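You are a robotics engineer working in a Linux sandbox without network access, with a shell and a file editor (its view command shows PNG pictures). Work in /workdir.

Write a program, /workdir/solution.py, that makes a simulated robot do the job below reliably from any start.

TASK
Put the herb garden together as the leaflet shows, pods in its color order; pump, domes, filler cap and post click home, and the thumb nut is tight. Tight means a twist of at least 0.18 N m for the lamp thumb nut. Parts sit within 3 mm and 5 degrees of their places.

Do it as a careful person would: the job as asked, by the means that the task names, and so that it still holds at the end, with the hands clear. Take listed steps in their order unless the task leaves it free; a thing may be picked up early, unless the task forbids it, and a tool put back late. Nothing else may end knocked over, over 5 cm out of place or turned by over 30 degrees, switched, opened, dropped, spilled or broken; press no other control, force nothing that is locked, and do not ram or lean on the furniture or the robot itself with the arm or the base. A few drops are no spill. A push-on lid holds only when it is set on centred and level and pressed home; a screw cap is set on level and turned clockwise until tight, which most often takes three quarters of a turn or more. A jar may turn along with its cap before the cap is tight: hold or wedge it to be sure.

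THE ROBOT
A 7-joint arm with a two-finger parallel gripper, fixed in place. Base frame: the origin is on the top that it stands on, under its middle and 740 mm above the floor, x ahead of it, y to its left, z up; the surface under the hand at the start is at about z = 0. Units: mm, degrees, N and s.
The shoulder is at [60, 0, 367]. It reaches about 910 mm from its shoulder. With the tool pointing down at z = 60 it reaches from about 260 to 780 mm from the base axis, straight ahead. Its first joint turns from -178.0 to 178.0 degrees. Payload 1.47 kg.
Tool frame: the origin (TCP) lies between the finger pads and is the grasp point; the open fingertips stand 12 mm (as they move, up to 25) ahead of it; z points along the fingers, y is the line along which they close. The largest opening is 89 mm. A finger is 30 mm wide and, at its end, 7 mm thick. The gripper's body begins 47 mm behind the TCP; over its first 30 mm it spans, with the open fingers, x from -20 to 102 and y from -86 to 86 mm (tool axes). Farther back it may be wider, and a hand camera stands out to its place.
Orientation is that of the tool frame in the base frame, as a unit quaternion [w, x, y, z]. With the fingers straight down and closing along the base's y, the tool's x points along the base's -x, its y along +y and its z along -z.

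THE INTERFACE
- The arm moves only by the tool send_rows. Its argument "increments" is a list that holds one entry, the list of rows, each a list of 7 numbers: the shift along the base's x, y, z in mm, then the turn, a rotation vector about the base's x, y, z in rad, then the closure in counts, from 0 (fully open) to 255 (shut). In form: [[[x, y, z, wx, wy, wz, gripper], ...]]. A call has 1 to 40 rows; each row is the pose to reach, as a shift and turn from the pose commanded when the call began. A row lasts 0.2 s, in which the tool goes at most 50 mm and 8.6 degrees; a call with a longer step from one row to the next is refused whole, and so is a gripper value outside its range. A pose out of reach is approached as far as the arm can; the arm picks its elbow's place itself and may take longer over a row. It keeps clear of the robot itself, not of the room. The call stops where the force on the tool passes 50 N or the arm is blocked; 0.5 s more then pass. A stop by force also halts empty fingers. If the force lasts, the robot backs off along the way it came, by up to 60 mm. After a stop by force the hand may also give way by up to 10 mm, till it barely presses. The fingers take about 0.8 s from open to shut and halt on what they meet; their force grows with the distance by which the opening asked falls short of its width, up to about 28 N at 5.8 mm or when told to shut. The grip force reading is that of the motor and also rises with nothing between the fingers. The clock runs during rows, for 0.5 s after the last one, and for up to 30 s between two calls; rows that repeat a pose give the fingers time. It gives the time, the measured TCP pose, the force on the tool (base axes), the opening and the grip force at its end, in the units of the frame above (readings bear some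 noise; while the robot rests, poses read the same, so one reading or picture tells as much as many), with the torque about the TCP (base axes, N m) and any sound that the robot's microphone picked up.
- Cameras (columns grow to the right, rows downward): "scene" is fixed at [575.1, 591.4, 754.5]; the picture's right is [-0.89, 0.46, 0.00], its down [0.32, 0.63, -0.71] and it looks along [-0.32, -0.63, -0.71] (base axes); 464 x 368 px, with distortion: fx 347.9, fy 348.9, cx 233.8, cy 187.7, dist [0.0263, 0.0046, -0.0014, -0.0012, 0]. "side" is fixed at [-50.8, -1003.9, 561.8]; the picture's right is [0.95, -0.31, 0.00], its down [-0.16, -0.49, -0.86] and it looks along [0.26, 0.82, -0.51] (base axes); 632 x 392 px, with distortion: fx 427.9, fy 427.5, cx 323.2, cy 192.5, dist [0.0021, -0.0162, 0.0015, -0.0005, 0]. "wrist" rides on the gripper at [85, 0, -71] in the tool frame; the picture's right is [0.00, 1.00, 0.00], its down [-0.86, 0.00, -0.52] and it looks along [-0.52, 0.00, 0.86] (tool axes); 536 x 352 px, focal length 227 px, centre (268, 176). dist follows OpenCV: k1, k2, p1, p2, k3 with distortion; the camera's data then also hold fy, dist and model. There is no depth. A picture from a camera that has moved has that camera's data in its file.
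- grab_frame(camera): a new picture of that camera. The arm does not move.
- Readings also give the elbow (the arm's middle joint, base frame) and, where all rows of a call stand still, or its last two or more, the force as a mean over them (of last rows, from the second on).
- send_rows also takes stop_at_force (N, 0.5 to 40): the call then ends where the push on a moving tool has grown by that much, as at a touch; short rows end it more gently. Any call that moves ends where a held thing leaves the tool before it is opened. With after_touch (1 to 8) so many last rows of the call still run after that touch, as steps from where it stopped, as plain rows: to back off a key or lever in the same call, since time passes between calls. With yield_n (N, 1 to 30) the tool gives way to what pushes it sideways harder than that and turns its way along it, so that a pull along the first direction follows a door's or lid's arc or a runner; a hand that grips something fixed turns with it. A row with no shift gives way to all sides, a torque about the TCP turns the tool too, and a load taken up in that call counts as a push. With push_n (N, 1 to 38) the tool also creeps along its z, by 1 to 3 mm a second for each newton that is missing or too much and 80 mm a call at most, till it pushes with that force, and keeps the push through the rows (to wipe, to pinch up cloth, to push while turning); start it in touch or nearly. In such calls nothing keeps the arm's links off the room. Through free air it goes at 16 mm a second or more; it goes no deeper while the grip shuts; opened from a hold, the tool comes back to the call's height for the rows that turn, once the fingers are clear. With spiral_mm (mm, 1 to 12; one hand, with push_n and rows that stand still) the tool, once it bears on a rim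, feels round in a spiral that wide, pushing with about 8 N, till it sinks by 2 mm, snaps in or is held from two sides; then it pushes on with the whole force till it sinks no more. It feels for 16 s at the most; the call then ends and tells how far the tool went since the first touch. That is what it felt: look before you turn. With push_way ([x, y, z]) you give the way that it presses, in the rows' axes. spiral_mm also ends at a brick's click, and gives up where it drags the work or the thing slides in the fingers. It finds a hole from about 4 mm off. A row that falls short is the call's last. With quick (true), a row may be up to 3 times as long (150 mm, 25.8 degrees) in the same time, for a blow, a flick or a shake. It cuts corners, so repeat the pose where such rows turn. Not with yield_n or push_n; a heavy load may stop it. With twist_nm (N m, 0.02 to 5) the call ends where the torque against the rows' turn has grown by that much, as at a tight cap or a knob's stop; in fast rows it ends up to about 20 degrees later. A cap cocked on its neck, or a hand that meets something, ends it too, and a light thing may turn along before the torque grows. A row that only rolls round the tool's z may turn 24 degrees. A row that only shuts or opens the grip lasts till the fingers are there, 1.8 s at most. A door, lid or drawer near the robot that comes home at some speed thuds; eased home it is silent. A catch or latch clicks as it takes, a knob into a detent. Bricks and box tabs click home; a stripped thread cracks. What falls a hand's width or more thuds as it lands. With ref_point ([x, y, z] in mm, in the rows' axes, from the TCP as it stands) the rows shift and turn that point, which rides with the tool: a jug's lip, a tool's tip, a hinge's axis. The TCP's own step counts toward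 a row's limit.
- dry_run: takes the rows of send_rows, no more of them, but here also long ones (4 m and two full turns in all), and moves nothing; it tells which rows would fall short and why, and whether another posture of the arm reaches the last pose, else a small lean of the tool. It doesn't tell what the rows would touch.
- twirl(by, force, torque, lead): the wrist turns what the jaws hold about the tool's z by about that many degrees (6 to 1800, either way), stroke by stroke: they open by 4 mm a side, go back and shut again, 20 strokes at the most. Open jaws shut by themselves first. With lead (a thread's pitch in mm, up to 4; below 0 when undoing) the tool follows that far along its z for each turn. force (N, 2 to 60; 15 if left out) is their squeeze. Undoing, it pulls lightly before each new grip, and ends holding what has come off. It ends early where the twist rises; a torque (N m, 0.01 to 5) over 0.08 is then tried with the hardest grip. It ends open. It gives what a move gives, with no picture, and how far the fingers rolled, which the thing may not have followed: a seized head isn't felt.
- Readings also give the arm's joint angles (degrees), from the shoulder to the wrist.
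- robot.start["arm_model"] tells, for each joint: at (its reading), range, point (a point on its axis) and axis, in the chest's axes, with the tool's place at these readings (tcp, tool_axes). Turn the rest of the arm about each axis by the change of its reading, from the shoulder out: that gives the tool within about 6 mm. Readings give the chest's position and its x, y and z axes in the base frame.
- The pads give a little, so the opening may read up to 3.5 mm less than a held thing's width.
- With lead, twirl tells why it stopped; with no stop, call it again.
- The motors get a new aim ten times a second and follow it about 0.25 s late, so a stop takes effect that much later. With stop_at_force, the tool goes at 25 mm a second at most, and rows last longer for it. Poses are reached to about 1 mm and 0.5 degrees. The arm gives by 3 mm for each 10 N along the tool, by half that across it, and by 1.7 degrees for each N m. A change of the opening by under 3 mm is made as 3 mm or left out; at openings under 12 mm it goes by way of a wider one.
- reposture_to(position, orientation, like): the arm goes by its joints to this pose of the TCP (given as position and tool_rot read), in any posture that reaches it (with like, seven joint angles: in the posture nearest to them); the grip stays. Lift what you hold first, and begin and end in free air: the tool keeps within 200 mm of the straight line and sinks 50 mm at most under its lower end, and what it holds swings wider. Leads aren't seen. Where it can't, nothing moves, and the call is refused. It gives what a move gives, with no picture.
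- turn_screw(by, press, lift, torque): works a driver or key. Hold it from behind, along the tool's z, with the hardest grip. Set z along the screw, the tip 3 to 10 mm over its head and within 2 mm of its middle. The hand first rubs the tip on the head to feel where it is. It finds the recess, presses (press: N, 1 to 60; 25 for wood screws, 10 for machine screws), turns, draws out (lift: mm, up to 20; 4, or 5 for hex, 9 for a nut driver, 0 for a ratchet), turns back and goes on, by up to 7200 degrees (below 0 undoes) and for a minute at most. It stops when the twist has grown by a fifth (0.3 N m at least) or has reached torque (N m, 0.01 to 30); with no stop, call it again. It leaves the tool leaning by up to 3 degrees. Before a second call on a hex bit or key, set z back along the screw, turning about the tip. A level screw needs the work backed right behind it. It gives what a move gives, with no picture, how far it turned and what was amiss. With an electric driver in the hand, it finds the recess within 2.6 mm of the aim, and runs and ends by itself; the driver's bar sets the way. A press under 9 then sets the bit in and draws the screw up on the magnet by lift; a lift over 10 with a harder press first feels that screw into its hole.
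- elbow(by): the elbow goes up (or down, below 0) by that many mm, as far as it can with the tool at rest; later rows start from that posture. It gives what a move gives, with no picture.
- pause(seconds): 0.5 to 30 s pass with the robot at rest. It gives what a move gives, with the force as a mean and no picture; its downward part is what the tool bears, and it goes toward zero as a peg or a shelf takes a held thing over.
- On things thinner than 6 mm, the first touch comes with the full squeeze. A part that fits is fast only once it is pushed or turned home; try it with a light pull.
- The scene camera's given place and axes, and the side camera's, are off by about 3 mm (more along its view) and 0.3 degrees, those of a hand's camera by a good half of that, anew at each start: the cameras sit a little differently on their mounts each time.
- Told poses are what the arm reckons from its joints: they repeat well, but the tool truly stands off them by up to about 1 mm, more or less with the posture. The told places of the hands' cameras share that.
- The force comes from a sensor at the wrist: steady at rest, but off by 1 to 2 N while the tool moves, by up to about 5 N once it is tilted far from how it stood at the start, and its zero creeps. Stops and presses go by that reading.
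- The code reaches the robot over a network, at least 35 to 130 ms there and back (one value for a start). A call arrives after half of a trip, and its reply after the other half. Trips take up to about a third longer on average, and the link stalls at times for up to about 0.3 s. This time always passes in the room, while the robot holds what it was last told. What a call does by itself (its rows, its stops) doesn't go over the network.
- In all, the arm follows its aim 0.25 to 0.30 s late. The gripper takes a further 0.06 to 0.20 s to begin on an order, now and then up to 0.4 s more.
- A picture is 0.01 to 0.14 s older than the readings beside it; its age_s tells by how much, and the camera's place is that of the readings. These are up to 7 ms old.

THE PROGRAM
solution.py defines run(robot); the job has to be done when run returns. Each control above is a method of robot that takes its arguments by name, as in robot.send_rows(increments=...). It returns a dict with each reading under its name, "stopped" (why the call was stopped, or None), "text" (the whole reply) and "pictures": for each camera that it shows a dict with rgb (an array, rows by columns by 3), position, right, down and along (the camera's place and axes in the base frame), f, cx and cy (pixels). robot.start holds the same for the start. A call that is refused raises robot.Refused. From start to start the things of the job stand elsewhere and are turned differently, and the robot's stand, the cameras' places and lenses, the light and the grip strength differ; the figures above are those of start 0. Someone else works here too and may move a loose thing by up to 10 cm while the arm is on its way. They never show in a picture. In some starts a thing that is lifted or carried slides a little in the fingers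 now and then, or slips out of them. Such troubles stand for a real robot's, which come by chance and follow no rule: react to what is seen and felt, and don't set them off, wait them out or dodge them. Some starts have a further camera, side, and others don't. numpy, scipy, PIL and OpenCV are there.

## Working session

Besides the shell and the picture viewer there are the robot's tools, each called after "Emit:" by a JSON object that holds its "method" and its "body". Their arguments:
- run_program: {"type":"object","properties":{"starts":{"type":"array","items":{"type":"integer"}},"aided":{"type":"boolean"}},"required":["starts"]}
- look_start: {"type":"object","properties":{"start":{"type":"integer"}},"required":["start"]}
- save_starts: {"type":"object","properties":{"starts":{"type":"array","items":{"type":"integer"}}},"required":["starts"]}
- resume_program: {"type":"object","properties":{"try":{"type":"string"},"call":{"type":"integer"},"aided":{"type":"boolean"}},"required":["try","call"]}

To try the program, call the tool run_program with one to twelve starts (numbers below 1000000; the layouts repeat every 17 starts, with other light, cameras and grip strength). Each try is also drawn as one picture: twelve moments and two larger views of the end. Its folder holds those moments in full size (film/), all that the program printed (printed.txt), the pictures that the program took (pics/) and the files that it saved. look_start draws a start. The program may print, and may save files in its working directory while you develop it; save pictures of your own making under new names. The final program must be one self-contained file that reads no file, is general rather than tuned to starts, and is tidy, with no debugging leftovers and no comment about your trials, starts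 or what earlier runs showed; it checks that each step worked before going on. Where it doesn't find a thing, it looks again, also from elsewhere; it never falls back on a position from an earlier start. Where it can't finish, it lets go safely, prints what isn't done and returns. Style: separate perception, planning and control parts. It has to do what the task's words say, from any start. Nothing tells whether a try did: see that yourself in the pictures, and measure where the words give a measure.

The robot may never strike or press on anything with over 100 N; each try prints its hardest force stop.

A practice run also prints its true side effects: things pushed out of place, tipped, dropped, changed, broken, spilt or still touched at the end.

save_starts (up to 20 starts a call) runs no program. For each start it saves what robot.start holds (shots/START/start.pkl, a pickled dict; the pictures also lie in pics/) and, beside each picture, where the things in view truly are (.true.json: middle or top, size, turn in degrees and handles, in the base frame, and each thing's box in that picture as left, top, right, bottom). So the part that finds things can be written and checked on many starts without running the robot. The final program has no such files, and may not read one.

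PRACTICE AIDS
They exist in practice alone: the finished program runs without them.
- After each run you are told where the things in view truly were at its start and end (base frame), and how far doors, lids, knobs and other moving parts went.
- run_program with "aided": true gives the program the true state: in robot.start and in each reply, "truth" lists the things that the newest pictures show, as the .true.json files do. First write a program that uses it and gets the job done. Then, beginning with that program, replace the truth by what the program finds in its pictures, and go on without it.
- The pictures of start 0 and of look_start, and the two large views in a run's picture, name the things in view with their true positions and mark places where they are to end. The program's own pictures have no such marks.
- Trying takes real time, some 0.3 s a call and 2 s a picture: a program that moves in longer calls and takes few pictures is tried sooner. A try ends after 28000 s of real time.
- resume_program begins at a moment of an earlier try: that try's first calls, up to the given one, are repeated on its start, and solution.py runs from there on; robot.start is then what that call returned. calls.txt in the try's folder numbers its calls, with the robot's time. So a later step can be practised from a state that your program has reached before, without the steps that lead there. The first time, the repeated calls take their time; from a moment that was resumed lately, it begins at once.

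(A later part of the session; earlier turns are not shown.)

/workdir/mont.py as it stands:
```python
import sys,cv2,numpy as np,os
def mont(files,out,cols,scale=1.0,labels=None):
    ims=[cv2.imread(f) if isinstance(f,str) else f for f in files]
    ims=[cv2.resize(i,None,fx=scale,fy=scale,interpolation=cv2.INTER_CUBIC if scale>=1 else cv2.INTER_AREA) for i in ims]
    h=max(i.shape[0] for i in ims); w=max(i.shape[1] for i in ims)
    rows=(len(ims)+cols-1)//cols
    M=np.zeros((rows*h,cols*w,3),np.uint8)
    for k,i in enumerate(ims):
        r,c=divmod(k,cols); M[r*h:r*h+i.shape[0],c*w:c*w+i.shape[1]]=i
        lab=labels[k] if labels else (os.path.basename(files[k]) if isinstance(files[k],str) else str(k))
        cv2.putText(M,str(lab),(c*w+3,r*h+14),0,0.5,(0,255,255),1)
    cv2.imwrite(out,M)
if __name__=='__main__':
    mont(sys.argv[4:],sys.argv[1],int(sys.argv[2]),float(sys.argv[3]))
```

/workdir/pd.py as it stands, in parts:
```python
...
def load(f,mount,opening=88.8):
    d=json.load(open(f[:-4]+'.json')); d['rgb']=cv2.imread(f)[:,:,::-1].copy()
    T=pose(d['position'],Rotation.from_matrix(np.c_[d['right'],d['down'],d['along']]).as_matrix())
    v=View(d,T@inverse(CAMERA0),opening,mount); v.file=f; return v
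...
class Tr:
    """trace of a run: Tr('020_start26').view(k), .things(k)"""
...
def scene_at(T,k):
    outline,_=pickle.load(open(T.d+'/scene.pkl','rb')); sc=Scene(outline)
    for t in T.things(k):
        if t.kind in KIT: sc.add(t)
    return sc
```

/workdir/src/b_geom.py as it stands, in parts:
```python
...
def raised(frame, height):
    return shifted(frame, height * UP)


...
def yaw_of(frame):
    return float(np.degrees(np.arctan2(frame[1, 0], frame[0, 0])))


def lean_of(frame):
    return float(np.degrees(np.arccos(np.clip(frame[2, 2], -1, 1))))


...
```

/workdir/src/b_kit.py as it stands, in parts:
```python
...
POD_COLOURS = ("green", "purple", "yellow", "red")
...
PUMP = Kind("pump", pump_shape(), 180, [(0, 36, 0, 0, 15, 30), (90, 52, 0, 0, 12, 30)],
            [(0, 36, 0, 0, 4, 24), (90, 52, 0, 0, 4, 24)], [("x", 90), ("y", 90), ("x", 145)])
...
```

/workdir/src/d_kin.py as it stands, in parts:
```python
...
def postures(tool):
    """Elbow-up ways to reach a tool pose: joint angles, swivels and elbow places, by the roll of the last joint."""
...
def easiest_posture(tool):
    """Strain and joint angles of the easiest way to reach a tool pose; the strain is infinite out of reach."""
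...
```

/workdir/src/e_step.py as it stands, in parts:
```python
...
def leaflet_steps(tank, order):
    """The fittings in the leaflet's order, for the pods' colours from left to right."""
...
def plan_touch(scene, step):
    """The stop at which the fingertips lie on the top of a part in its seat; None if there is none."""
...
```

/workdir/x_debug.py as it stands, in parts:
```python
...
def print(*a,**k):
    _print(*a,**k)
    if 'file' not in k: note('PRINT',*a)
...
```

```bash
cd /workdir && awk '/plan gauge/{f=1} f' runs/035_start72/log.txt | cut -c1-200 | head -105
```

```text
[ 878 1122] plan gauge ('1.4 tilt 22 at', [407.0, -415.0], '', 'lean 0')
[ 889 1131]   sight pic 91 gauge m0.39 s0.49 n84 d [ 0.7 -1. ] 0.0
[ 894 1134]   feel True off [-0.   0.3  0.1] z106.1 F[ 0. -0. -0.] w30.8 
[ 895 1135]   grasp z106.0 F[ 0. -0. -0.] w14.7 
[ 904 1144]   slide [3.4 0.  0.2] [ 0.1 -2.3  0. ] s0.71 n137
[ 904 1144]   garden pic 94 True s0.39 n386 tank [-0.5  1.1] 0.7 base [0.1 1.1]
[ 910 1149]   feel True off [0.  0.2 0.5] z194.7 F[ 0.  0. -0.] w14.7 
[ 915 1154]   feel False off [ 0.2 -0.5 62.6] z189.3 F[ 0.  0. -0.] w14.7 : the force on the
[ 932 1193]   push 9 {'spiral_mm': 5} moved [-5.4  1.1 -0.3] z189.0 F[ 1. -3.  9.] w14.7 
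[ 933 1195] PRINT gauge: the part stops 59 mm above its seat
[ 938 1201]   slide [ 1.  -0.2  0.5] [-0.3 -0.7  0. ] s0.67 n137
[ 938 1202]   garden pic 96 True s0.53 n242 tank [-0.  -0.3] 0.1 base [ 0.5 -0.5]
[ 944 1207]   feel True off [-0.3  0.1 -0.2] z193.7 F[ 0.  0. -0.] w14.7 
[ 961 1244]   feel False off [ 0.5 -0.3  3.6] z130.0 F[ 0.  0. -0.] w14.7 : the force on the
[ 964 1247]   garden pic 97 True s0.45 n207 tank [0.1 0.1] 0.0 base [0.1 0.1]
[ 964 1247]   sight pic 97 gauge m0.33 s0.48 n77 d [0.1 0.8] 0.0
[ 964 1249] plan filler cap ('1.0 tilt 12 at', [112.0, -244.0], '', 'lean 0')
[ 972 1253]   swing off [ 7.  0. -8. -0. -1.  0.  1.]
[ 972 1253]   sight pic 98 filler cap m0.49 s0.72 n91 d [-0.9  0.7] 0.0
[ 981 1258]   feel True off [ 0.3 -0.2 -0.5] z36.6 F[ 0. -0. -0.] w48.8 
[ 984 1259]   grasp z37.6 F[ 0. -0. -0.] w31.7 
[ 990 1266]   slide [ 0.3 -0.5 -0.5] [-0.1  0.1  0. ] s0.72 n100
[ 990 1267]   garden pic 101 True s0.36 n575 tank [-2.6 -0.1] -0.3 base [-1.3  1.4]
[ 996 1271]   feel True off [-0.1  0.1  0. ] z134.7 F[ 0.  0. -0.] w31.7 
[1002 1283]   feel False off [ 0.  -1.1  3.6] z122.3 F[ 1. -2. -0.] w31.7 : the force on the
[1010 1303]   bear 22.0 k7.3 moved [ 0.5 -0.2  0. ] [[0,-3,0],[-1,-2,5],[-1,-2,4],[0,0,8],[-2,-1,11],[-2,-1,13],[-1,2,16],[-1,0,18],[-1,0,20],[-1,-3,0]]
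[1013 1306]   garden pic 102 True s0.46 n366 tank [-0.5  0.7] -0.3 base [-0.5  0.7]
[1013 1306]   sight pic 102 filler cap m0.69 s0.77 n72 d [-0.1 -0.5] 0.0
[1013 1306]  press filler cap
[1022 1314]   feel False off [0.5 0.  4.6] z131.5 F[0. 0. 0.] w0.0 : the force on the
[1032 1335]    reply snap None w 0.0 
[1033 1338]   bear 40.0 k7.5 moved [-0.7  0.1 -1.2] [[0,0,2],[1,1,4],[0,2,7],[-1,0,8],[-2,1,10],[-1,1,12],[-2,2,15],[-1,2,17],[-2,3,20],[-4,2,22],[-1,3,22],[-3,2,22],[0,0,0]]
[1034 1339]   top -1.6 True
[1034 1339] plan post ('0.0 tilt 0 at', [411.0, -350.0], '', 'lean 0')
[1040 1342]   swing off [-6.  0.  7. -0. -1.  0.  0.]
[1041 1343]   sight pic 103 post m0.16 s0.51 n75 d [ 0.4 -3. ] 0.9
[1042 1344]   sight pic 104 post m0.15 s0.50 n75 d [-0.5 -0.1] 2.0
[1047 1347]   feel True off [-0.1 -0.6 -0.3] z210.7 F[ 0.  0. -0.] w36.1 
[1049 1348]   grasp z210.7 F[0. 0. 0.] w20.0 
[1055 1354]   slide [ 0.8 -0.3 -2.8] [-0.1 -1.4  0. ] s0.65 n107
[1055 1355]   garden pic 107 True s0.51 n1023 tank [1.6 1.3] 0.2 base [1.6 1.3]
[1059 1359]   feel True off [ 0.3  0.  -0.2] z261.3 F[ 0. -0. -1.] w20.0 
[1063 1366]   feel False off [-0.1  0.1 36.8] z256.6 F[ 0. -0. -0.] w20.0 : the force on the
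[1080 1407]   push 9 {'spiral_mm': 5} moved [ 5.2 -2.9 -1.7] z254.9 F[-0.  2.  7.] w20.0 
[1081 1409] PRINT post: the part stops 32 mm above its seat
[1088 1417]   slide [ 0.7 -0.5 -0.2] [-0.1 -0.3  0.1] s0.54 n104
[1088 1417]   garden pic 109 True s0.54 n932 tank [ 0.3 -1.7] -0.2 base [ 0.3 -1.7]
[1092 1421]   feel True off [ 1.2 -0.2 -0.1] z258.8 F[ 0. -0. -1.] w20.0 
[1096 1427]   feel False off [-0.  -0.4 40.3] z257.5 F[ 0. -0.  0.] w20.0 : the force on the
[1114 1470]   push 9 {'spiral_mm': 5} moved [ 4.5 -2.7 -1.4] z256.1 F[-2.  1.  4.] w20.0 
[1114 1473] PRINT post: the part stops 36 mm above its seat
[1122 1482]   slide [ 1.9 -5.   0.1] [-1.8 -0.5 -0. ] s0.45 n105
[1128 1487]   feel True off [-0.4  0.3 -0. ] z188.6 F[ 0. -0. -1.] w20.0 
[1132 1491]   feel False off [ 1.1  0.6 10.1] z170.7 F[ 0. -0.  0.] w20.0 : the force on the
[1147 1503]   garden pic 113 True s0.57 n1094 tank [-1.  -0.2] -0.1 base [-1.  -0.2]
[1147 1503]  look_for post [420.  195.  101.8]
[1162 1514]   garden pic 116 True s0.58 n732 tank [-0.9 -0.5] -0.1 base [-0.9 -0.5]
[1162 1517]   find_again holder True [-2.3 -2.6  0. ]
[1162 1517]   sight pic 116 post m0.08 s0.00 n0 d [0. 0.] 0.0
[1162 1522]    cand pic 116 3 views post m0.37 s0.13 [ 92. 224.  10.] lean 89
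[1162 1522]    cand pic 116 3 views post m0.24 s0.22 [423. 192. 102.] lean 0
[1162 1522]    cand pic 116 3 views post m0.27 s0.15 [331. -26. 194.] lean 0
[1175 1529]   swing off [-6. -0.  6.  0.  1. -0. -1.]
[1187 1550]   find_again holder True [1.8 3.2 0. ]
[1187 1550]   sight pic 124 post m0.01 s0.09 n186 d [ 1.  -0.1] 0.8
[1187 1557]    cand pic 124 11 views post m0.39 s0.19 [548.  21.  10.] lean 90
[1187 1557]    cand pic 124 11 views post m0.24 s0.11 [ 327. -130.  185.] lean 44
[1187 1557]    cand pic 124 11 views post m0.19 s0.13 [253. -20. 161.] lean 50
[1219 1574]   swing off [ 7. -0. -7. -0.  1.  0. -1.]
[1223 1580]    cand pic 127 14 views post m0.30 s0.14 [563.  30.  26.] lean 89
[1223 1580]    cand pic 127 14 views post m-0.01 s0.41 [630.  12. 188.] lean 70
[1241 1609]   find_again holder True [ 0.2 -0.3  0. ]
[1241 1609]   sight pic 132 post m0.01 s0.08 n286 d [-0.1  0.4] 1.0
[1241 1617]    cand pic 132 16 views post m0.47 s0.11 [551.  27.  10.] lean 89
[1241 1617]    cand pic 132 16 views post m0.32 s0.07 [291.  51. 194.] lean 0
[1241 1617]    cand pic 132 16 views post m0.25 s0.08 [ 330. -128.  181.] lean 68
[1275 1636]   swing off [-7.  0.  7. -0. -1.  0.  1.]
[1283 1645]    cand pic 135 19 views post m0.49 s0.19 [574.  19.  10.] lean 90
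[1283 1645]    cand pic 135 19 views post m0.27 s0.15 [516. -84.  75.] lean 110
[1301 1678]   find_again holder True [0.3 0.2 0. ]
[1301 1678]   sight pic 142 post m0.00 s0.07 n398 d [-0.3  0.3] 1.3
[1301 1686]    cand pic 142 19 views post m0.27 s0.56 [ 564. -203.   37.] lean 77
[1301 1686]    cand pic 142 19 views post m0.60 s0.20 [571.  20.  10.] lean 90
[1301 1686]    cand pic 142 19 views post m0.24 s0.07 [ 287. -146.  158.] lean 66
[1346 1716]    cand pic 145 22 views post m0.18 s0.49 [ 544. -221.  106.] lean 78
[1346 1716]    cand pic 145 22 views post m0.13 s0.18 [ 535. -140.   26.] lean 90
[1360 1724]   swing off [-8.  0.  8. -0. -1.  0.  1.]
[1363 1730]    cand pic 148 22 views post m0.38 s0.32 [555. 141. 105.] lean 17
[1363 1730]    cand pic 148 22 views post m0.26 s0.14 [580. -19. 262.] lean 143
[1369 1734]   swing off [ 9.  0. -9. -0.  0. -0. -0.]
[1395 1769]   find_again holder True [-0.  -0.4 -0. ]
[1395 1769]   sight pic 154 post m0.01 s0.06 n325 d [-1.4  0.5] 0.1
[1395 1778]    cand pic 154 18 views post m0.53 s0.48 [321. 257.  10.] lean 89
[1395 1778]    cand pic 154 18 views post m0.42 s0.26 [329. 250.  10.] lean 89
[1395 1778]    cand pic 154 18 views post m0.10 s0.38 [ 614. -289.   10.] lean 90
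[1434 1805]    cand pic 157 21 views post m0.53 s0.30 [329. 249.  10.] lean 89
[1434 1805]    cand pic 157 21 views post m0.52 s0.21 [306. 266.  10.] lean 90
[1434 1805]  looked; lack []
[1434 1807] plan post ('4.2 tilt 56 at', [329.0, 249.0], '', 'lean 89')
[1448 1814]   sight pic 158 post m0.83 s0.46 n61 d [ 2.  -0.7] 4.4
[1454 1817]   feel True off [-1.  -0.5 -0. ] z30.9 F[ 0. -0. -0.] w36.3 
[1457 1819]   grasp z31.1 F[ 0. -1.  1.] w20.0 
[1466 1829]   slide [-0.3  0.6  0.2] [-0.   0.1 -0. ] s0.57 n38
[1466 1830]   garden pic 161 True s0.49 n597 tank [0.3 3. ] 0.4 base [0.3 3. ]
[1470 1834]   feel True off [ 0.3 -0.1 -0.5] z250.1 F[ 1. -0. -1.] w20.0 
```

```bash
cd /workdir && ls runs/035_start68; head -5 runs/035_start68/calls.txt | cut -c1-300; grep -v -i "grab_frame" runs/035_start68/calls.txt | grep -i -E "stop|force" | cut -c1-200 | sed -E 's/[0-9.]+//g' | sort | uniq -c; cat runs/035_start68/printed.txt | tail -5; grep -n "feel False" runs/035_start68/log.txt | cut -c1-140 | head -40
```

```text
calls.txt
film
film.png
log.txt
pics
printed.txt
scene.pkl
seek.pkl
solution.py
trace.pkl
1 1.0 s send_rows
2 3.0 s reposture_to
3 3.0 s grab_frame
4 5.0 s reposture_to
5 5.1 s grab_frame
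dome 4: the part does not click and stands 8.1 mm above its seat
post: the part stops 35 mm above its seat
The herb garden is put together.
8:[ 105  265]   feel False off [-0.4  0.   8.8] z39.1 F[0. 0. 1.] w35.9 : the force on the
16:[ 174  332]   feel False off [ 0.7 -0.4  4.3] z53.4 F[0. 0. 0.] w52.2 : the force on the
22:[ 193  346]   feel False off [ 0.8 -1.   5.7] z66.7 F[-0. -0.  2.] w13.7 : the force on the
33:[ 232  380]   feel False off [0.6 0.1 2. ] z123.5 F[0. 2. 1.] w11.8 : the force on the
43:[ 281  426]   feel False off [ 0.2 -0.3  3.5] z124.8 F[1. 1. 1.] w39.6 : the force on the
53:[ 330  474]   feel False off [0.  0.7 2.9] z123.5 F[1. 1. 1.] w38.9 : the force on the
63:[ 366  509]   feel False off [0.1 0.2 3. ] z122.3 F[0. 1. 1.] w38.5 : the force on the
73:[ 400  542]   feel False off [-0.4 -0.5  2.5] z120.7 F[-0.  0.  1.] w38.9 : the force on the
83:[ 451  585]   feel False off [-0.2  0.1  3.2] z137.4 F[1. 0. 1.] w30.0 : the force on the
93:[ 498  625]   feel False off [ 0.4 -0.3  3.2] z135.5 F[0. 0. 1.] w29.6 : the force on the
103:[ 536  659]   feel False off [0.3 0.6 2.8] z135.2 F[0. 0. 1.] w29.6 : the force on the
113:[ 572  688]   feel False off [ 0.  -0.3  2.6] z132.8 F[-0.  0.  1.] w30.0 : the force on the
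123:[ 638  771]   feel False off [0.7 0.6 4.1] z124.9 F[0. 0. 2.] w45.9 : the force on the
128:[ 656  793]   feel False off [-0.2  0.4  6.8] z162.5 F[1. 0. 2.] w0.0 : the force on the
139:[ 722  882]   feel False off [ 0.2  0.  13.8] z134.3 F[1. 0. 0.] w46.6 : the force on the
146:[ 742  912]   feel False off [ 0.5 -0.7  6.9] z161.5 F[0. 0. 1.] w0.0 : the force on the
157:[ 804  992]   feel False off [ 0.5 -0.1  3.9] z125.7 F[0. 0. 1.] w46.2 : the force on the
162:[ 823 1020]   feel False off [ 0.4 -0.1  6.9] z159.2 F[-0.  0.  1.] w0.0 : the force on the
173:[ 873 1085]   feel False off [ 0.7 -0.4 14.3] z136.0 F[0. 0. 0.] w46.6 : the force on the
180:[ 897 1127]   feel False off [ 0.4 -0.3 13.1] z165.4 F[-0. -0.  0.] w0.0 : the force on the
187:[ 936 1166]   feel False off [-0.2  0.1 14.4] z37.1 F[-0.  0.  0.] w48.1 : the force on the
206:[1028 1247]   feel False off [ 0.1 -0.3  4.5] z125.6 F[0. 0. 1.] w46.6 : the force on the
211:[1048 1275]   feel False off [ 0.2 -0.2  6.9] z159.2 F[ 0. -0.  1.] w0.0 : the force on the
222:[1101 1336]   feel False off [-0.6 -0.7 62.9] z188.3 F[1. 1. 1.] w14.8 : the force on the
234:[1150 1404]   feel False off [-0.   0.8  5.1] z120.9 F[-0.  1.  1.] w31.4 : the force on the
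245:[1194 1460]   feel False off [ 0.  -0.9 39.4] z257.0 F[-0.  0.  1.] w20.0 : the force on the
251:[1233 1535]   feel False off [-0.2 -0.1  3.6] z221.4 F[0. 0. 1.] w20.0 : the force on the
261:[1288 1617]   feel False off [0.3 0.2 8. ] z252.0 F[ 4.  2. -2.] w31.8 : the force on the
272:[1331 1679]   feel False off [ 0.7  0.2 11.3] z281.7 F[0. 0. 1.] w29.6 : the force on the
276:[1453 1862]   feel False off [0.5 0.2 7.9] z292.5 F[-0.  0.  1.] w0.0 : the force on the
281:[1541 1983]   feel False off [ 0.8 -0.2  5.6] z290.2 F[-0.  0.  1.] w0.0 : the force on the
```

View /workdir/runs/035_start68/film.png

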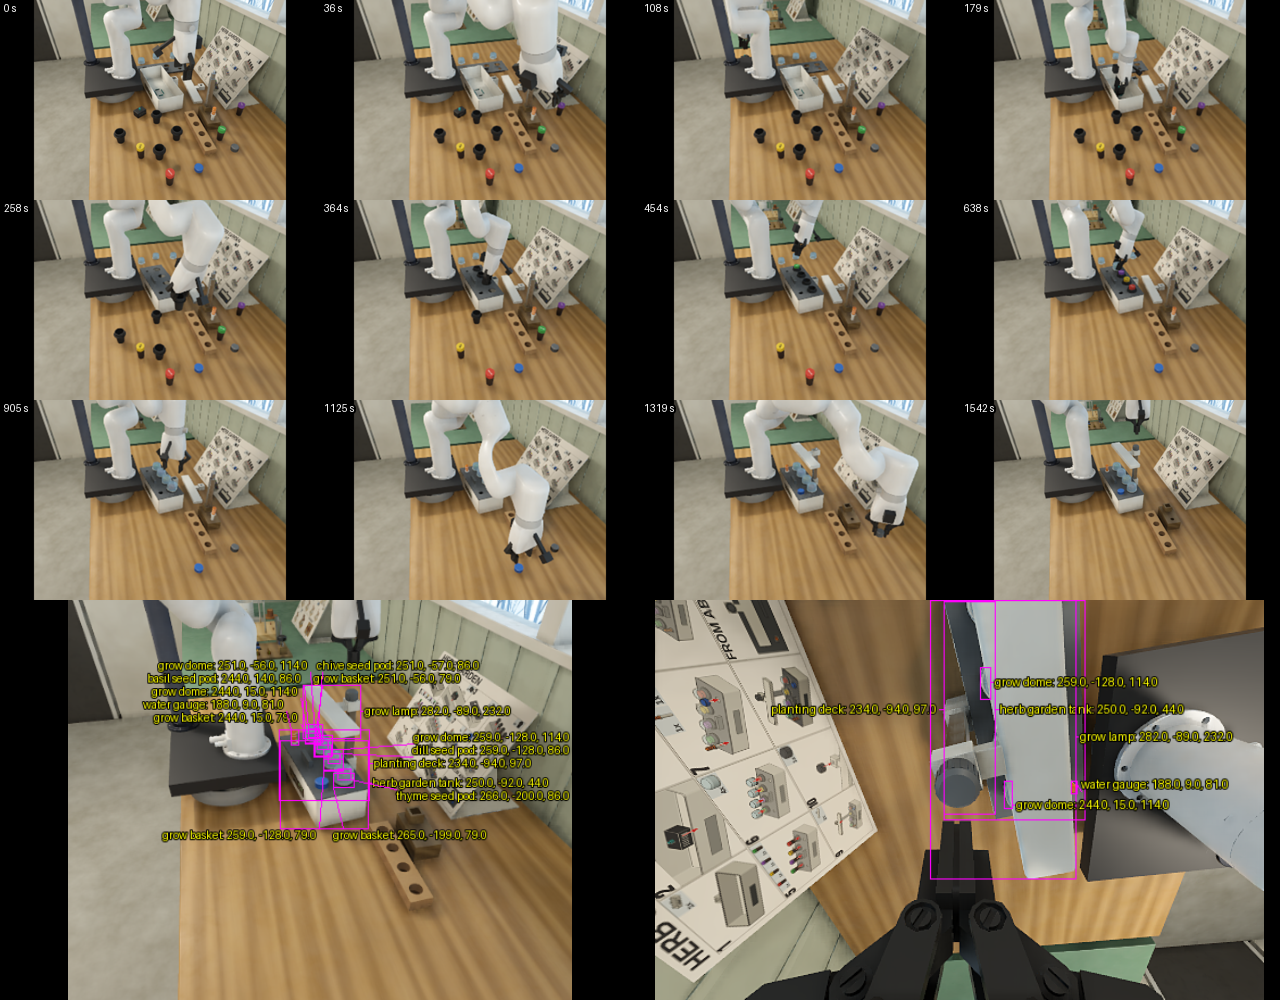

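```bash
cd /workdir && sed -n 1,48p runs/035_start68/log.txt | cut -c1-210; tail -8 runs/035_start68/log.txt | cut -c1-200; grep -n -E "refused|swing off" runs/035_start68/log.txt | cut -c1-170 | tail -22; grep -E "feel True" runs/035_start68/log.txt | grep -v "w[0-9.]* $" | cut -c1-150
```

```text
[  37  166] survey 14 pics lack [] ['green pod', 'purple pod', 'yellow pod', 'red pod'] mount [1.09, 1.92, 4.38, -0.19, -0.02, -0.07]
[  37  221] plan pump ('1.2 tilt 12 at', [100.0, -230.0], 'stage lean 0', 'lean 0')
[  73  238]   sight pic 15 pump m0.56 s0.71 n60 d [ 0.5 -0.3] -0.0
[  83  244]   feel True off [ 0.2  0.2 -0.1] z38.8 F[-0.  0. -0.] w52.2 
[  84  245]   grasp z38.8 F[-0.  0. -0.] w35.9 
[  96  257]   slide [-0.1 -0.5  0.5] [ 0.1 -0.2  0. ] s0.82 n70
[ 101  261]   feel True off [ 0.2  0.7 -0.3] z58.0 F[ 0.  0. -0.] w35.9 
[ 105  265]   feel False off [-0.4  0.   8.8] z39.1 F[0. 0. 1.] w35.9 : the force on the
[ 108  288] plan pump ('3.0 tilt 12 at', [-30.0, 390.0], '', 'lean 0')
[ 132  299]   sight pic 19 pump m0.54 s0.70 n62 d [-1.2 -0.2] 0.3
[ 137  301]   feel True off [ 0.9  0.3 -0.5] z40.9 F[-0. -0. -0.] w68.1 
[ 140  303]   grasp z41.2 F[-0. -0.  0.] w52.2 
[ 150  312]   slide [ 0.1 -0.8  0.1] [ 0.1 -0.1  0. ] s0.59 n78
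[ 150  312]   garden pic 22 True s0.56 n212 tank [ 0.7 -0. ] 0.0 base [ 0.7 -0. ]
[ 168  327]   feel True off [ 0.5  0.3 -0.2] z62.9 F[ 0.  1. -0.] w52.2 
[ 174  332]   feel False off [ 0.7 -0.4  4.3] z53.4 F[0. 0. 0.] w52.2 : the force on the
[ 177  335]   bear 22.0 k15.0 moved [-0.7 -0.1  0.2] [[0,0,1],[-1,1,10],[0,2,20],[2,-1,0]]
[ 180  338]   garden pic 23 True s0.45 n128 tank [ 0.1 -0.1] 0.0 base [ 0.1 -0.1]
[ 180  338]   sight pic 23 pump m0.98 s0.55 n52 d [-1.1  0. ] -0.2
[ 180  338]  press pump
[ 192  345]    reply snap stopped in row 27: the force on the tool passed its limit at 150 N (the readings are from after the stop); the commanded pose is now the measured one w 13.7 
[ 193  346]   feel False off [ 0.8 -1.   5.7] z66.7 F[-0. -0.  2.] w13.7 : the force on the
[ 193  346]   bear 40.0 k15.3 moved [0. 0. 0.] []
[ 194  347]   top 0.7 True
[ 194  350] plan deck ('2.2 tilt 22 at', [314.0, 165.0], '', 'lean 0')
[ 201  354]   sight pic 24 deck m0.75 s0.67 n137 d [0.1 0.2] -0.1
[ 209  359]   feel True off [-0.1  0.8  0.2] z44.6 F[1. 1. 0.] w27.8 
[ 212  360]   grasp z44.5 F[1. 1. 0.] w11.8 
[ 216  364]   swing off [-21.  -0.  21.   0.   0.   0.  -0.]
[ 219  368]   slide [ 0.  -0.1 -0.6] [0.  0.2 0.2] s0.74 n201
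[ 219  368]   garden pic 27 True s0.92 n40 tank [-0.4  0.1] 0.0 base [-0.4  0.1]
[ 226  373]   feel True off [-0.2  0.5  0.2] z137.7 F[ 0.  1. -2.] w11.8 
[ 232  380]   feel False off [0.6 0.1 2. ] z123.5 F[0. 2. 1.] w11.8 : the force on the
[ 235  382]   garden pic 28 True s0.70 n174 tank [ 0.4 -1.7] 0.4 base [ 0.4 -1.7]
[ 235  382]   sight pic 28 deck m0.70 s0.71 n143 d [-0.1 -0.2] -0.2
[ 235  391] plan basket 1 ('1.6 tilt 22 at', [222.0, -418.0], '', 'lean 0')
[ 247  396]   sight pic 29 basket m0.66 s0.73 n137 d [0.8 0.3] 0.0
[ 252  399]   feel True off [ 0.5 -0.4  0.5] z74.5 F[0. 1. 0.] w56.2 
[ 255  401]   grasp z74.5 F[0. 1. 0.] w39.6 
[ 263  409]   slide [-1.   0.3  0.7] [0.1 0.6 0. ] s0.64 n220
[ 263  409]   garden pic 32 True s0.69 n346 tank [0.7 1.3] -0.3 base [0.7 1.3]
[ 269  414]   feel True off [ 0.1  0.3 -0.1] z170.2 F[0. 1. 0.] w39.6 
[ 281  426]   feel False off [ 0.2 -0.3  3.5] z124.8 F[1. 1. 1.] w39.6 : the force on the
[ 284  429]   garden pic 33 True s0.64 n268 tank [ 0.  -0.4] -0.0 base [ 0.  -0.4]
[ 284  429]   sight pic 33 basket m0.71 s0.73 n96 d [ 0.1 -0.3] 0.0
[ 284  433] plan basket 2 ('1.4 tilt 12 at', [-5.0, -374.0], '', 'lean 0')
[ 294  439]   sight pic 34 basket m0.64 s0.71 n135 d [ 0.5 -0.3] 0.0
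[ 300  442]   feel True off [-0.2 -0.3 -0.3] z72.1 F[0. 0. 0.] w56.2 
[1453 1862]   feel False off [0.5 0.2 7.9] z292.5 F[-0.  0.  1.] w0.0 : the force on the
[1454 1863]   top 2.9 False
[1467 1870]   feel True off [ 0.5 -0.3 -0.2] z274.7 F[-0.  0.  0.] w45.5 
[1526 1970]    reply None the twist at the wrist rose to the torque asked for w 43.7 
[1526 1970]   twirl z271.8 F[-0.  0.  0.] w43.7  wrist rose to the [  19.  -46.  -35.  158.  -27.   65. -122.] 682.0 [-0.04, -0.02, -0.01]
[1541 1983]   feel False off [ 0.8 -0.2  5.6] z290.2 F[-0.  0.  1.] w0.0 : the force on the
[1542 1985]   top 0.6 True
[1542 1985] PRINT The herb garden is put together.
29:[ 216  364]   swing off [-21.  -0.  21.   0.   0.   0.  -0.]
188:[ 952 1175]    refused it found no way there; nothing moved [ -63.  -28.    2.  144.   19.   77. -128.] [ -82.  -45.   13.  152.   24.   87. -138.]
202:[1012 1228]   swing off [ 8. -0. -8.  0.  0. -0. -0.]
238:[1165 1434]    refused it found no way there; nothing moved [-52. -31.  -2. 170.  -1.  40. -59.] [-77. -48.  20. 156.  16.  70. -75.]
```

```bash
cd /workdir && awk '$2>148 && $2<197' runs/035_start68/calls.txt; cat > t77.py <<'E'
exec(open('/workdir/pd.py').read())
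T=Tr('035_start68'); sc=scene_at(T,23); pump=[t for t in sc.loose if t.kind is PUMP][0]; sc.loose.remove(pump); sc.built.append(pump)
st=leaflet_steps(sc.built[0],POD_COLOURS)[0]; st.part=pump
s=plan_touch(sc,st); print(s.strain,s.tool,180-lean_of(s.tool),yaw_of(s.tool))
for h in (55,22,10,0,-5): print(h,easiest_posture(raised(s.tool,h)))
j,sw,_=postures(s.tool); print(np.c_[j,sw][np.abs(sw)<30])
print(T.tr[22][2],T.tr[23][2])
E
python3 t77.py; python3 - <<'E'
import pickle,glob
d=pickle.load(open(sorted(glob.glob('/workdir/shots/*/start.pkl'))[0],'rb')); print([(j['range']) for j in d['arm_model']['joints']] if 'joints' in d['arm_model'] else d['arm_model'])
E
```

```text
72 148.5 s reposture_to
73 148.5 s grab_frame
74 149.6 s send_rows
75 149.6 s grab_frame
76 151.2 s send_rows
77 159.8 s send_rows
78 168.2 s send_rows
79 168.9 s send_rows
80 169.7 s send_rows
81 172.6 s send_rows
82 173.7 s send_rows
83 174.4 s send_rows
84 175.2 s send_rows
85 176.0 s send_rows
86 176.8 s send_rows
87 178.7 s send_rows
88 180.5 s send_rows
89 180.5 s grab_frame
90 182.7 s reposture_to
91 184.1 s send_rows
92 185.4 s send_rows
93 191.6 s send_rows
94 192.7 s send_rows
95 194.3 s send_rows
1.111067967582733 [[  1.    0.1  -0.  229.3]
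 [  0.1  -1.    0.  -94.1]
 [ -0.   -0.   -1.   66. ]
 [  0.    0.    0.    1. ]] 1.2074182791366184e-06 5.876466480180117
55 (np.float64(2.432386824691387), array([  9.6, -41.1, -64.5, 179.5, -63.9,  41.3,   3. ]))
22 (np.float64(1.3784723554319198), array([  8.1, -12.9, -58.7, 179.4, -56.6,  13.2,   0. ]))
10 (np.float64(1.4032992743766046), array([ 10.6,  -3.6, -58. , 179.4, -50.3,   4. ,  -3. ]))
0 (np.float64(1.1110679675827315), array([-102.5,    8.3,   49. ,  173.5,  -80.7,    6.3,   21. ]))
-5 (np.float64(1.0783351371196552), array([-81.8,   9. ,  28.6, 171.8, -86.4,   4.3,  27. ]))
[[ -43.4   15.3   27.2  157.5  141.5  -11.2 -165.     7.1]
 [ -44.5   15.3   28.9  158.   139.1  -11.3 -162.     7.5]
 [ -45.7   15.3   30.7  158.4  136.7  -11.3 -159.     7.9]
 [ -46.9   15.3   32.6  159.   134.2  -11.5 -156.     8.4]
 [ -48.2   15.3   34.5  159.5  131.8  -11.6 -153.     8.8]
 [ -49.6   15.4   36.4  160.   129.3  -11.7 -150.     9.3]
 [ -51.1   15.4   38.4  160.6  126.8  -11.9 -147.     9.8]
 [ -52.7   15.5   40.5  161.2  124.3  -12.1 -144.    10.3]
 [ -54.4   15.6   42.6  161.8  121.7  -12.4 -141.    10.8]
 [ -56.2   15.8   44.9  162.4  119.1  -12.7 -138.    11.4]
 [ -58.2   16.    47.2  163.1  116.4  -13.1 -135.    12. ]
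 [ -60.4   16.3   49.7  163.7  113.7  -13.6 -132.    12.8]
 [ -62.9   16.8   52.4  164.4  110.9  -14.2 -129.    13.7]
 [ -65.7   17.5   55.4  165.1  107.9  -15.1 -126.    14.8]
 [ -68.9   18.6   58.6  165.8  104.9  -16.3 -123.    16.3]
 [ -72.8   20.3   62.3  166.5  101.5  -18.2 -120.    18.5]
 [ -77.8   23.5   66.7  167.2   97.6  -21.7 -117.    22.3]
 [  58.    12.2  -61.4  173.    84.4   10.7  -93.   -11.3]
 [  38.8    7.3  -43.9  173.7   79.3    5.2  -90.    -5.3]
 [  21.3    5.5  -27.4  174.5   75.1    2.6  -87.    -2.7]
 [   5.9    4.6  -12.9  175.1   71.2    1.1  -84.    -1.1]
 [  -7.     4.2   -0.9  175.8   67.3    0.1  -81.    -0.1]
 [ -17.5    3.9    8.8  176.5   63.4   -0.7  -78.     0.6]
 [ -26.1    3.6   16.5  177.1   59.5   -1.2  -75.     1.1]
 [ -33.2    3.4   22.6  177.7   55.5   -1.6  -72.     1.4]
 [ -39.1    3.3   27.5  178.3   51.5   -1.9  -69.     1.6]
 [ -44.2    3.1   31.5  178.9   47.4   -2.2  -66.     1.7]
 [ -48.5    2.8   34.6  179.4   43.2   -2.4  -63.     1.7]
 [ -52.2    2.6   36.9  179.9   38.9   -2.5  -60.     1.7]
 [ -55.1    2.4   38.4  180.3   34.5   -2.6  -57.     1.6]
 [ -57.2    2.2   39.1  180.7   30.    -2.7  -54.     1.5]
 [ -58.3    1.9   38.6  181.    25.4   -2.8  -51.     1.3]
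 [ -58.1    1.7   36.7  181.3   20.8   -2.8  -48.     1.1]
 [ -56.     1.5   32.9  181.5   16.1   -2.9  -45.     0.9]
 [ -51.4    1.3   26.5  181.7   11.3   -2.9  -42.     0.6]
 [ -43.6    1.1   17.   181.8    6.5   -2.9  -39.     0.4]
 [ -33.1    1.1    4.7  181.9    1.7   -2.9  -36.     0.1]
 [ -21.7    1.1   -8.6  181.9   -3.1   -2.9  -33.    -0.2]
 [ -11.9    1.2  -20.2  181.8   -8.    -2.9  -30.    -0.4]
 [  -5.1    1.3  -28.8  181.7  -12.7   -2.9  -27.    -0.7]
 [  -1.3    1.5  -34.3  181.5  -17.5   -2.9  -24.    -0.9]
 [   0.2    1.8  -37.5  181.2  -22.2   -2.8  -21.    -1.2]
 [  -0.     2.   -38.9  180.9  -26.8   -2.8  -18.    -1.4]
 [  -1.5    2.2  -39.   180.6  -31.3   -2.7  -15.    -1.5]
 [  -3.9    2.5  -38.1  180.2  -35.8   -2.6  -12.    -1.6]
 [  -7.     2.7  -36.3  179.7  -40.2   -2.5   -9.    -1.7]
 [ -10.8    2.9  -33.7  179.2  -44.4   -2.3   -6.    -1.7]
 [ -15.4    3.1  -30.4  178.7  -48.6   -2.1   -3.    -1.7]
 [ -20.7    3.3  -26.2  178.1  -52.7   -1.8    0.    -1.6]
 [ -27.     3.5  -20.9  177.5  -56.7   -1.5    3.    -1.3]
 [ -34.5    3.7  -14.3  176.9  -60.7   -1.1    6.    -1. ]
 [ -43.6    3.9   -6.1  176.3  -64.6   -0.5    9.    -0.4]
 [ -54.8    4.3    4.2  175.6  -68.4    0.3   12.     0.3]
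 [ -68.4    4.8   17.   174.9  -72.3    1.5   15.     1.5]
 [ -84.5    5.9   32.2  174.2  -76.3    3.2   18.     3.3]
 [-102.5    8.3   49.   173.5  -80.7    6.3   21.     6.6]
 [-123.4   16.1   67.4  172.8  -86.8   14.9   24.    15.6]
 [  25.    29.1  -70.9  167.7  -93.8  -27.4   45.   -28.5]
 [  17.9   22.3  -65.3  167.   -98.9  -20.4   48.   -20.9]
 [  13.4   19.6  -61.1  166.3 -102.6  -17.6   51.   -17.7]
 [   9.7   18.2  -57.6  165.6 -105.8  -15.9   54.   -15.8]
 [   6.6   17.3  -54.5  164.9 -108.8  -14.8   57.   -14.4]
 [   4.    16.7  -51.6  164.2 -111.7  -14.    60.   -13.4]
 [   1.6   16.2  -49.   163.5 -114.5  -13.4   63.   -12.5]
 [  -0.6   15.9  -46.5  162.9 -117.2  -12.9   66.   -11.8]
 [  -2.5   15.7  -44.2  162.2 -119.9  -12.6   69.   -11.2]
 [  -4.3   15.6  -42.   161.6 -122.5  -12.3   72.   -10.6]
 [  -6.    15.5  -39.8  161.  -125.   -12.    75.   -10.1]
 [  -7.5   15.4  -37.8  160.4 -127.6  -11.8   78.    -9.6]
 [  -8.9   15.4  -35.8  159.9 -130.1  -11.7   81.    -9.1]
 [ -10.3   15.3  -33.9  159.3 -132.5  -11.5   84.    -8.7]
 [ -11.6   15.3  -32.   158.8 -135.   -11.4   87.    -8.3]
 [ -12.8   15.3  -30.2  158.3 -137.4  -11.3   90.    -7.8]
 [ -14.    15.3  -28.4  157.8 -139.8  -11.2   93.    -7.4]
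 [ -15.1   15.3  -26.6  157.4 -142.2  -11.2   96.    -7. ]
 [ -16.1   15.4  -24.9  156.9 -144.6  -11.1   99.    -6.6]
 [ -17.1   15.4  -23.2  156.5 -146.9  -11.   102.    -6.1]
 [ -18.1   15.4  -21.5  156.1 -149.3  -11.   105.    -5.7]
 [ -19.    15.4  -19.8  155.8 -151.6  -11.   108.    -5.3]
 [ -19.9   15.5  -18.2  155.4 -154.   -10.9  111.    -4.9]
 [ -20.8   15.5  -16.5  155.1 -156.3  -10.9  114.    -4.5]
 [ -21.7   15.5  -14.9  154.8 -158.6  -10.9  117.    -4. ]
 [ -22.5   15.6  -13.3  154.6 -160.9  -10.8  120.    -3.6]
 [ -23.4   15.6  -11.7  154.4 -163.2  -10.8  123.    -3.2]
 [ -24.2   15.6  -10.1  154.2 -165.5  -10.8  126.    -2.7]
 [ -25.    15.6   -8.5  154.  -167.8  -10.8  129.    -2.3]
 [ -25.7   15.6   -6.9  153.9 -170.1  -10.8  132.    -1.9]
 [ -26.5   15.6   -5.3  153.7 -172.4  -10.8  135.    -1.5]
 [ -27.3   15.6   -3.7  153.7 -174.6  -10.8  138.    -1. ]
 [ -28.    15.7   -2.1  153.6 -176.9  -10.8  141.    -0.6]
 [ -28.8   15.7   -0.6  153.6 -179.2  -10.8  144.    -0.2]
 [ -29.6   15.7    1.   153.6  178.5  -10.8  147.     0.3]
 [ -30.3   15.7    2.6  153.6  176.2  -10.8  150.     0.7]
 [ -31.1   15.6    4.2  153.7  174.   -10.8  153.     1.2]
 [ -31.9   15.6    5.8  153.8  171.7  -10.8  156.     1.6]
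 [ -32.6   15.6    7.4  153.9  169.4  -10.8  159.     2. ]
 [ -33.4   15.6    8.9  154.   167.1  -10.8  162.     2.4]
 [ -34.2   15.6   10.5  154.2  164.8  -10.8  165.     2.9]]
[[  1.    0.1  -0.2 232.6]
 [  0.1  -1.   -0.  -93.4]
 [ -0.2  -0.   -1.  177.7]
 [  0.    0.    0.    1. ]] [[  1.    0.1  -0.2 232.6]
 [  0.1  -1.   -0.  -93.1]
 [ -0.2  -0.   -1.  125.2]
 [  0.    0.    0.    1. ]]
{'at': [-56.94, -22.28, 6.05, 145.83, 2.74, 56.39, 127.09], 'range': [[-175.0, 175.0], [-116.0, 118.0], [-175.0, 175.0], [-3.0, 181.0], [-175.0, 175.0], [-95.0, 178.0], [-175.0, 175.0]], 'point': [[60.0, 0.0, 0.0], [60.0, 0.0, 0.0], [-0.6, 93.1, 271.2], [30.4, 55.6, 291.0], [231.4, -203.7, 165.7], [231.4, -203.7, 165.7], [277.3, -264.2, 68.7]], 'axis': [[0.0, 0.0, 1.0], [0.8381, 0.5456, 0.0], [-0.2068, 0.3177, 0.9254], [0.7802, 0.6242, -0.0399], [0.5026, -0.6637, -0.5539], [0.7971, 0.6038, -0.0001], [-0.0004, 0.0003, -1.0]], 'slides': [False, False, False, False, False, False, False], 'tcp': [277.2, -264.2, -81.1], 'tool_axes': [[-1.0, -0.0009, 0.0004], [-0.0009, 1.0, 0.0003], [-0.0004, 0.0003, -1.0]]}
```

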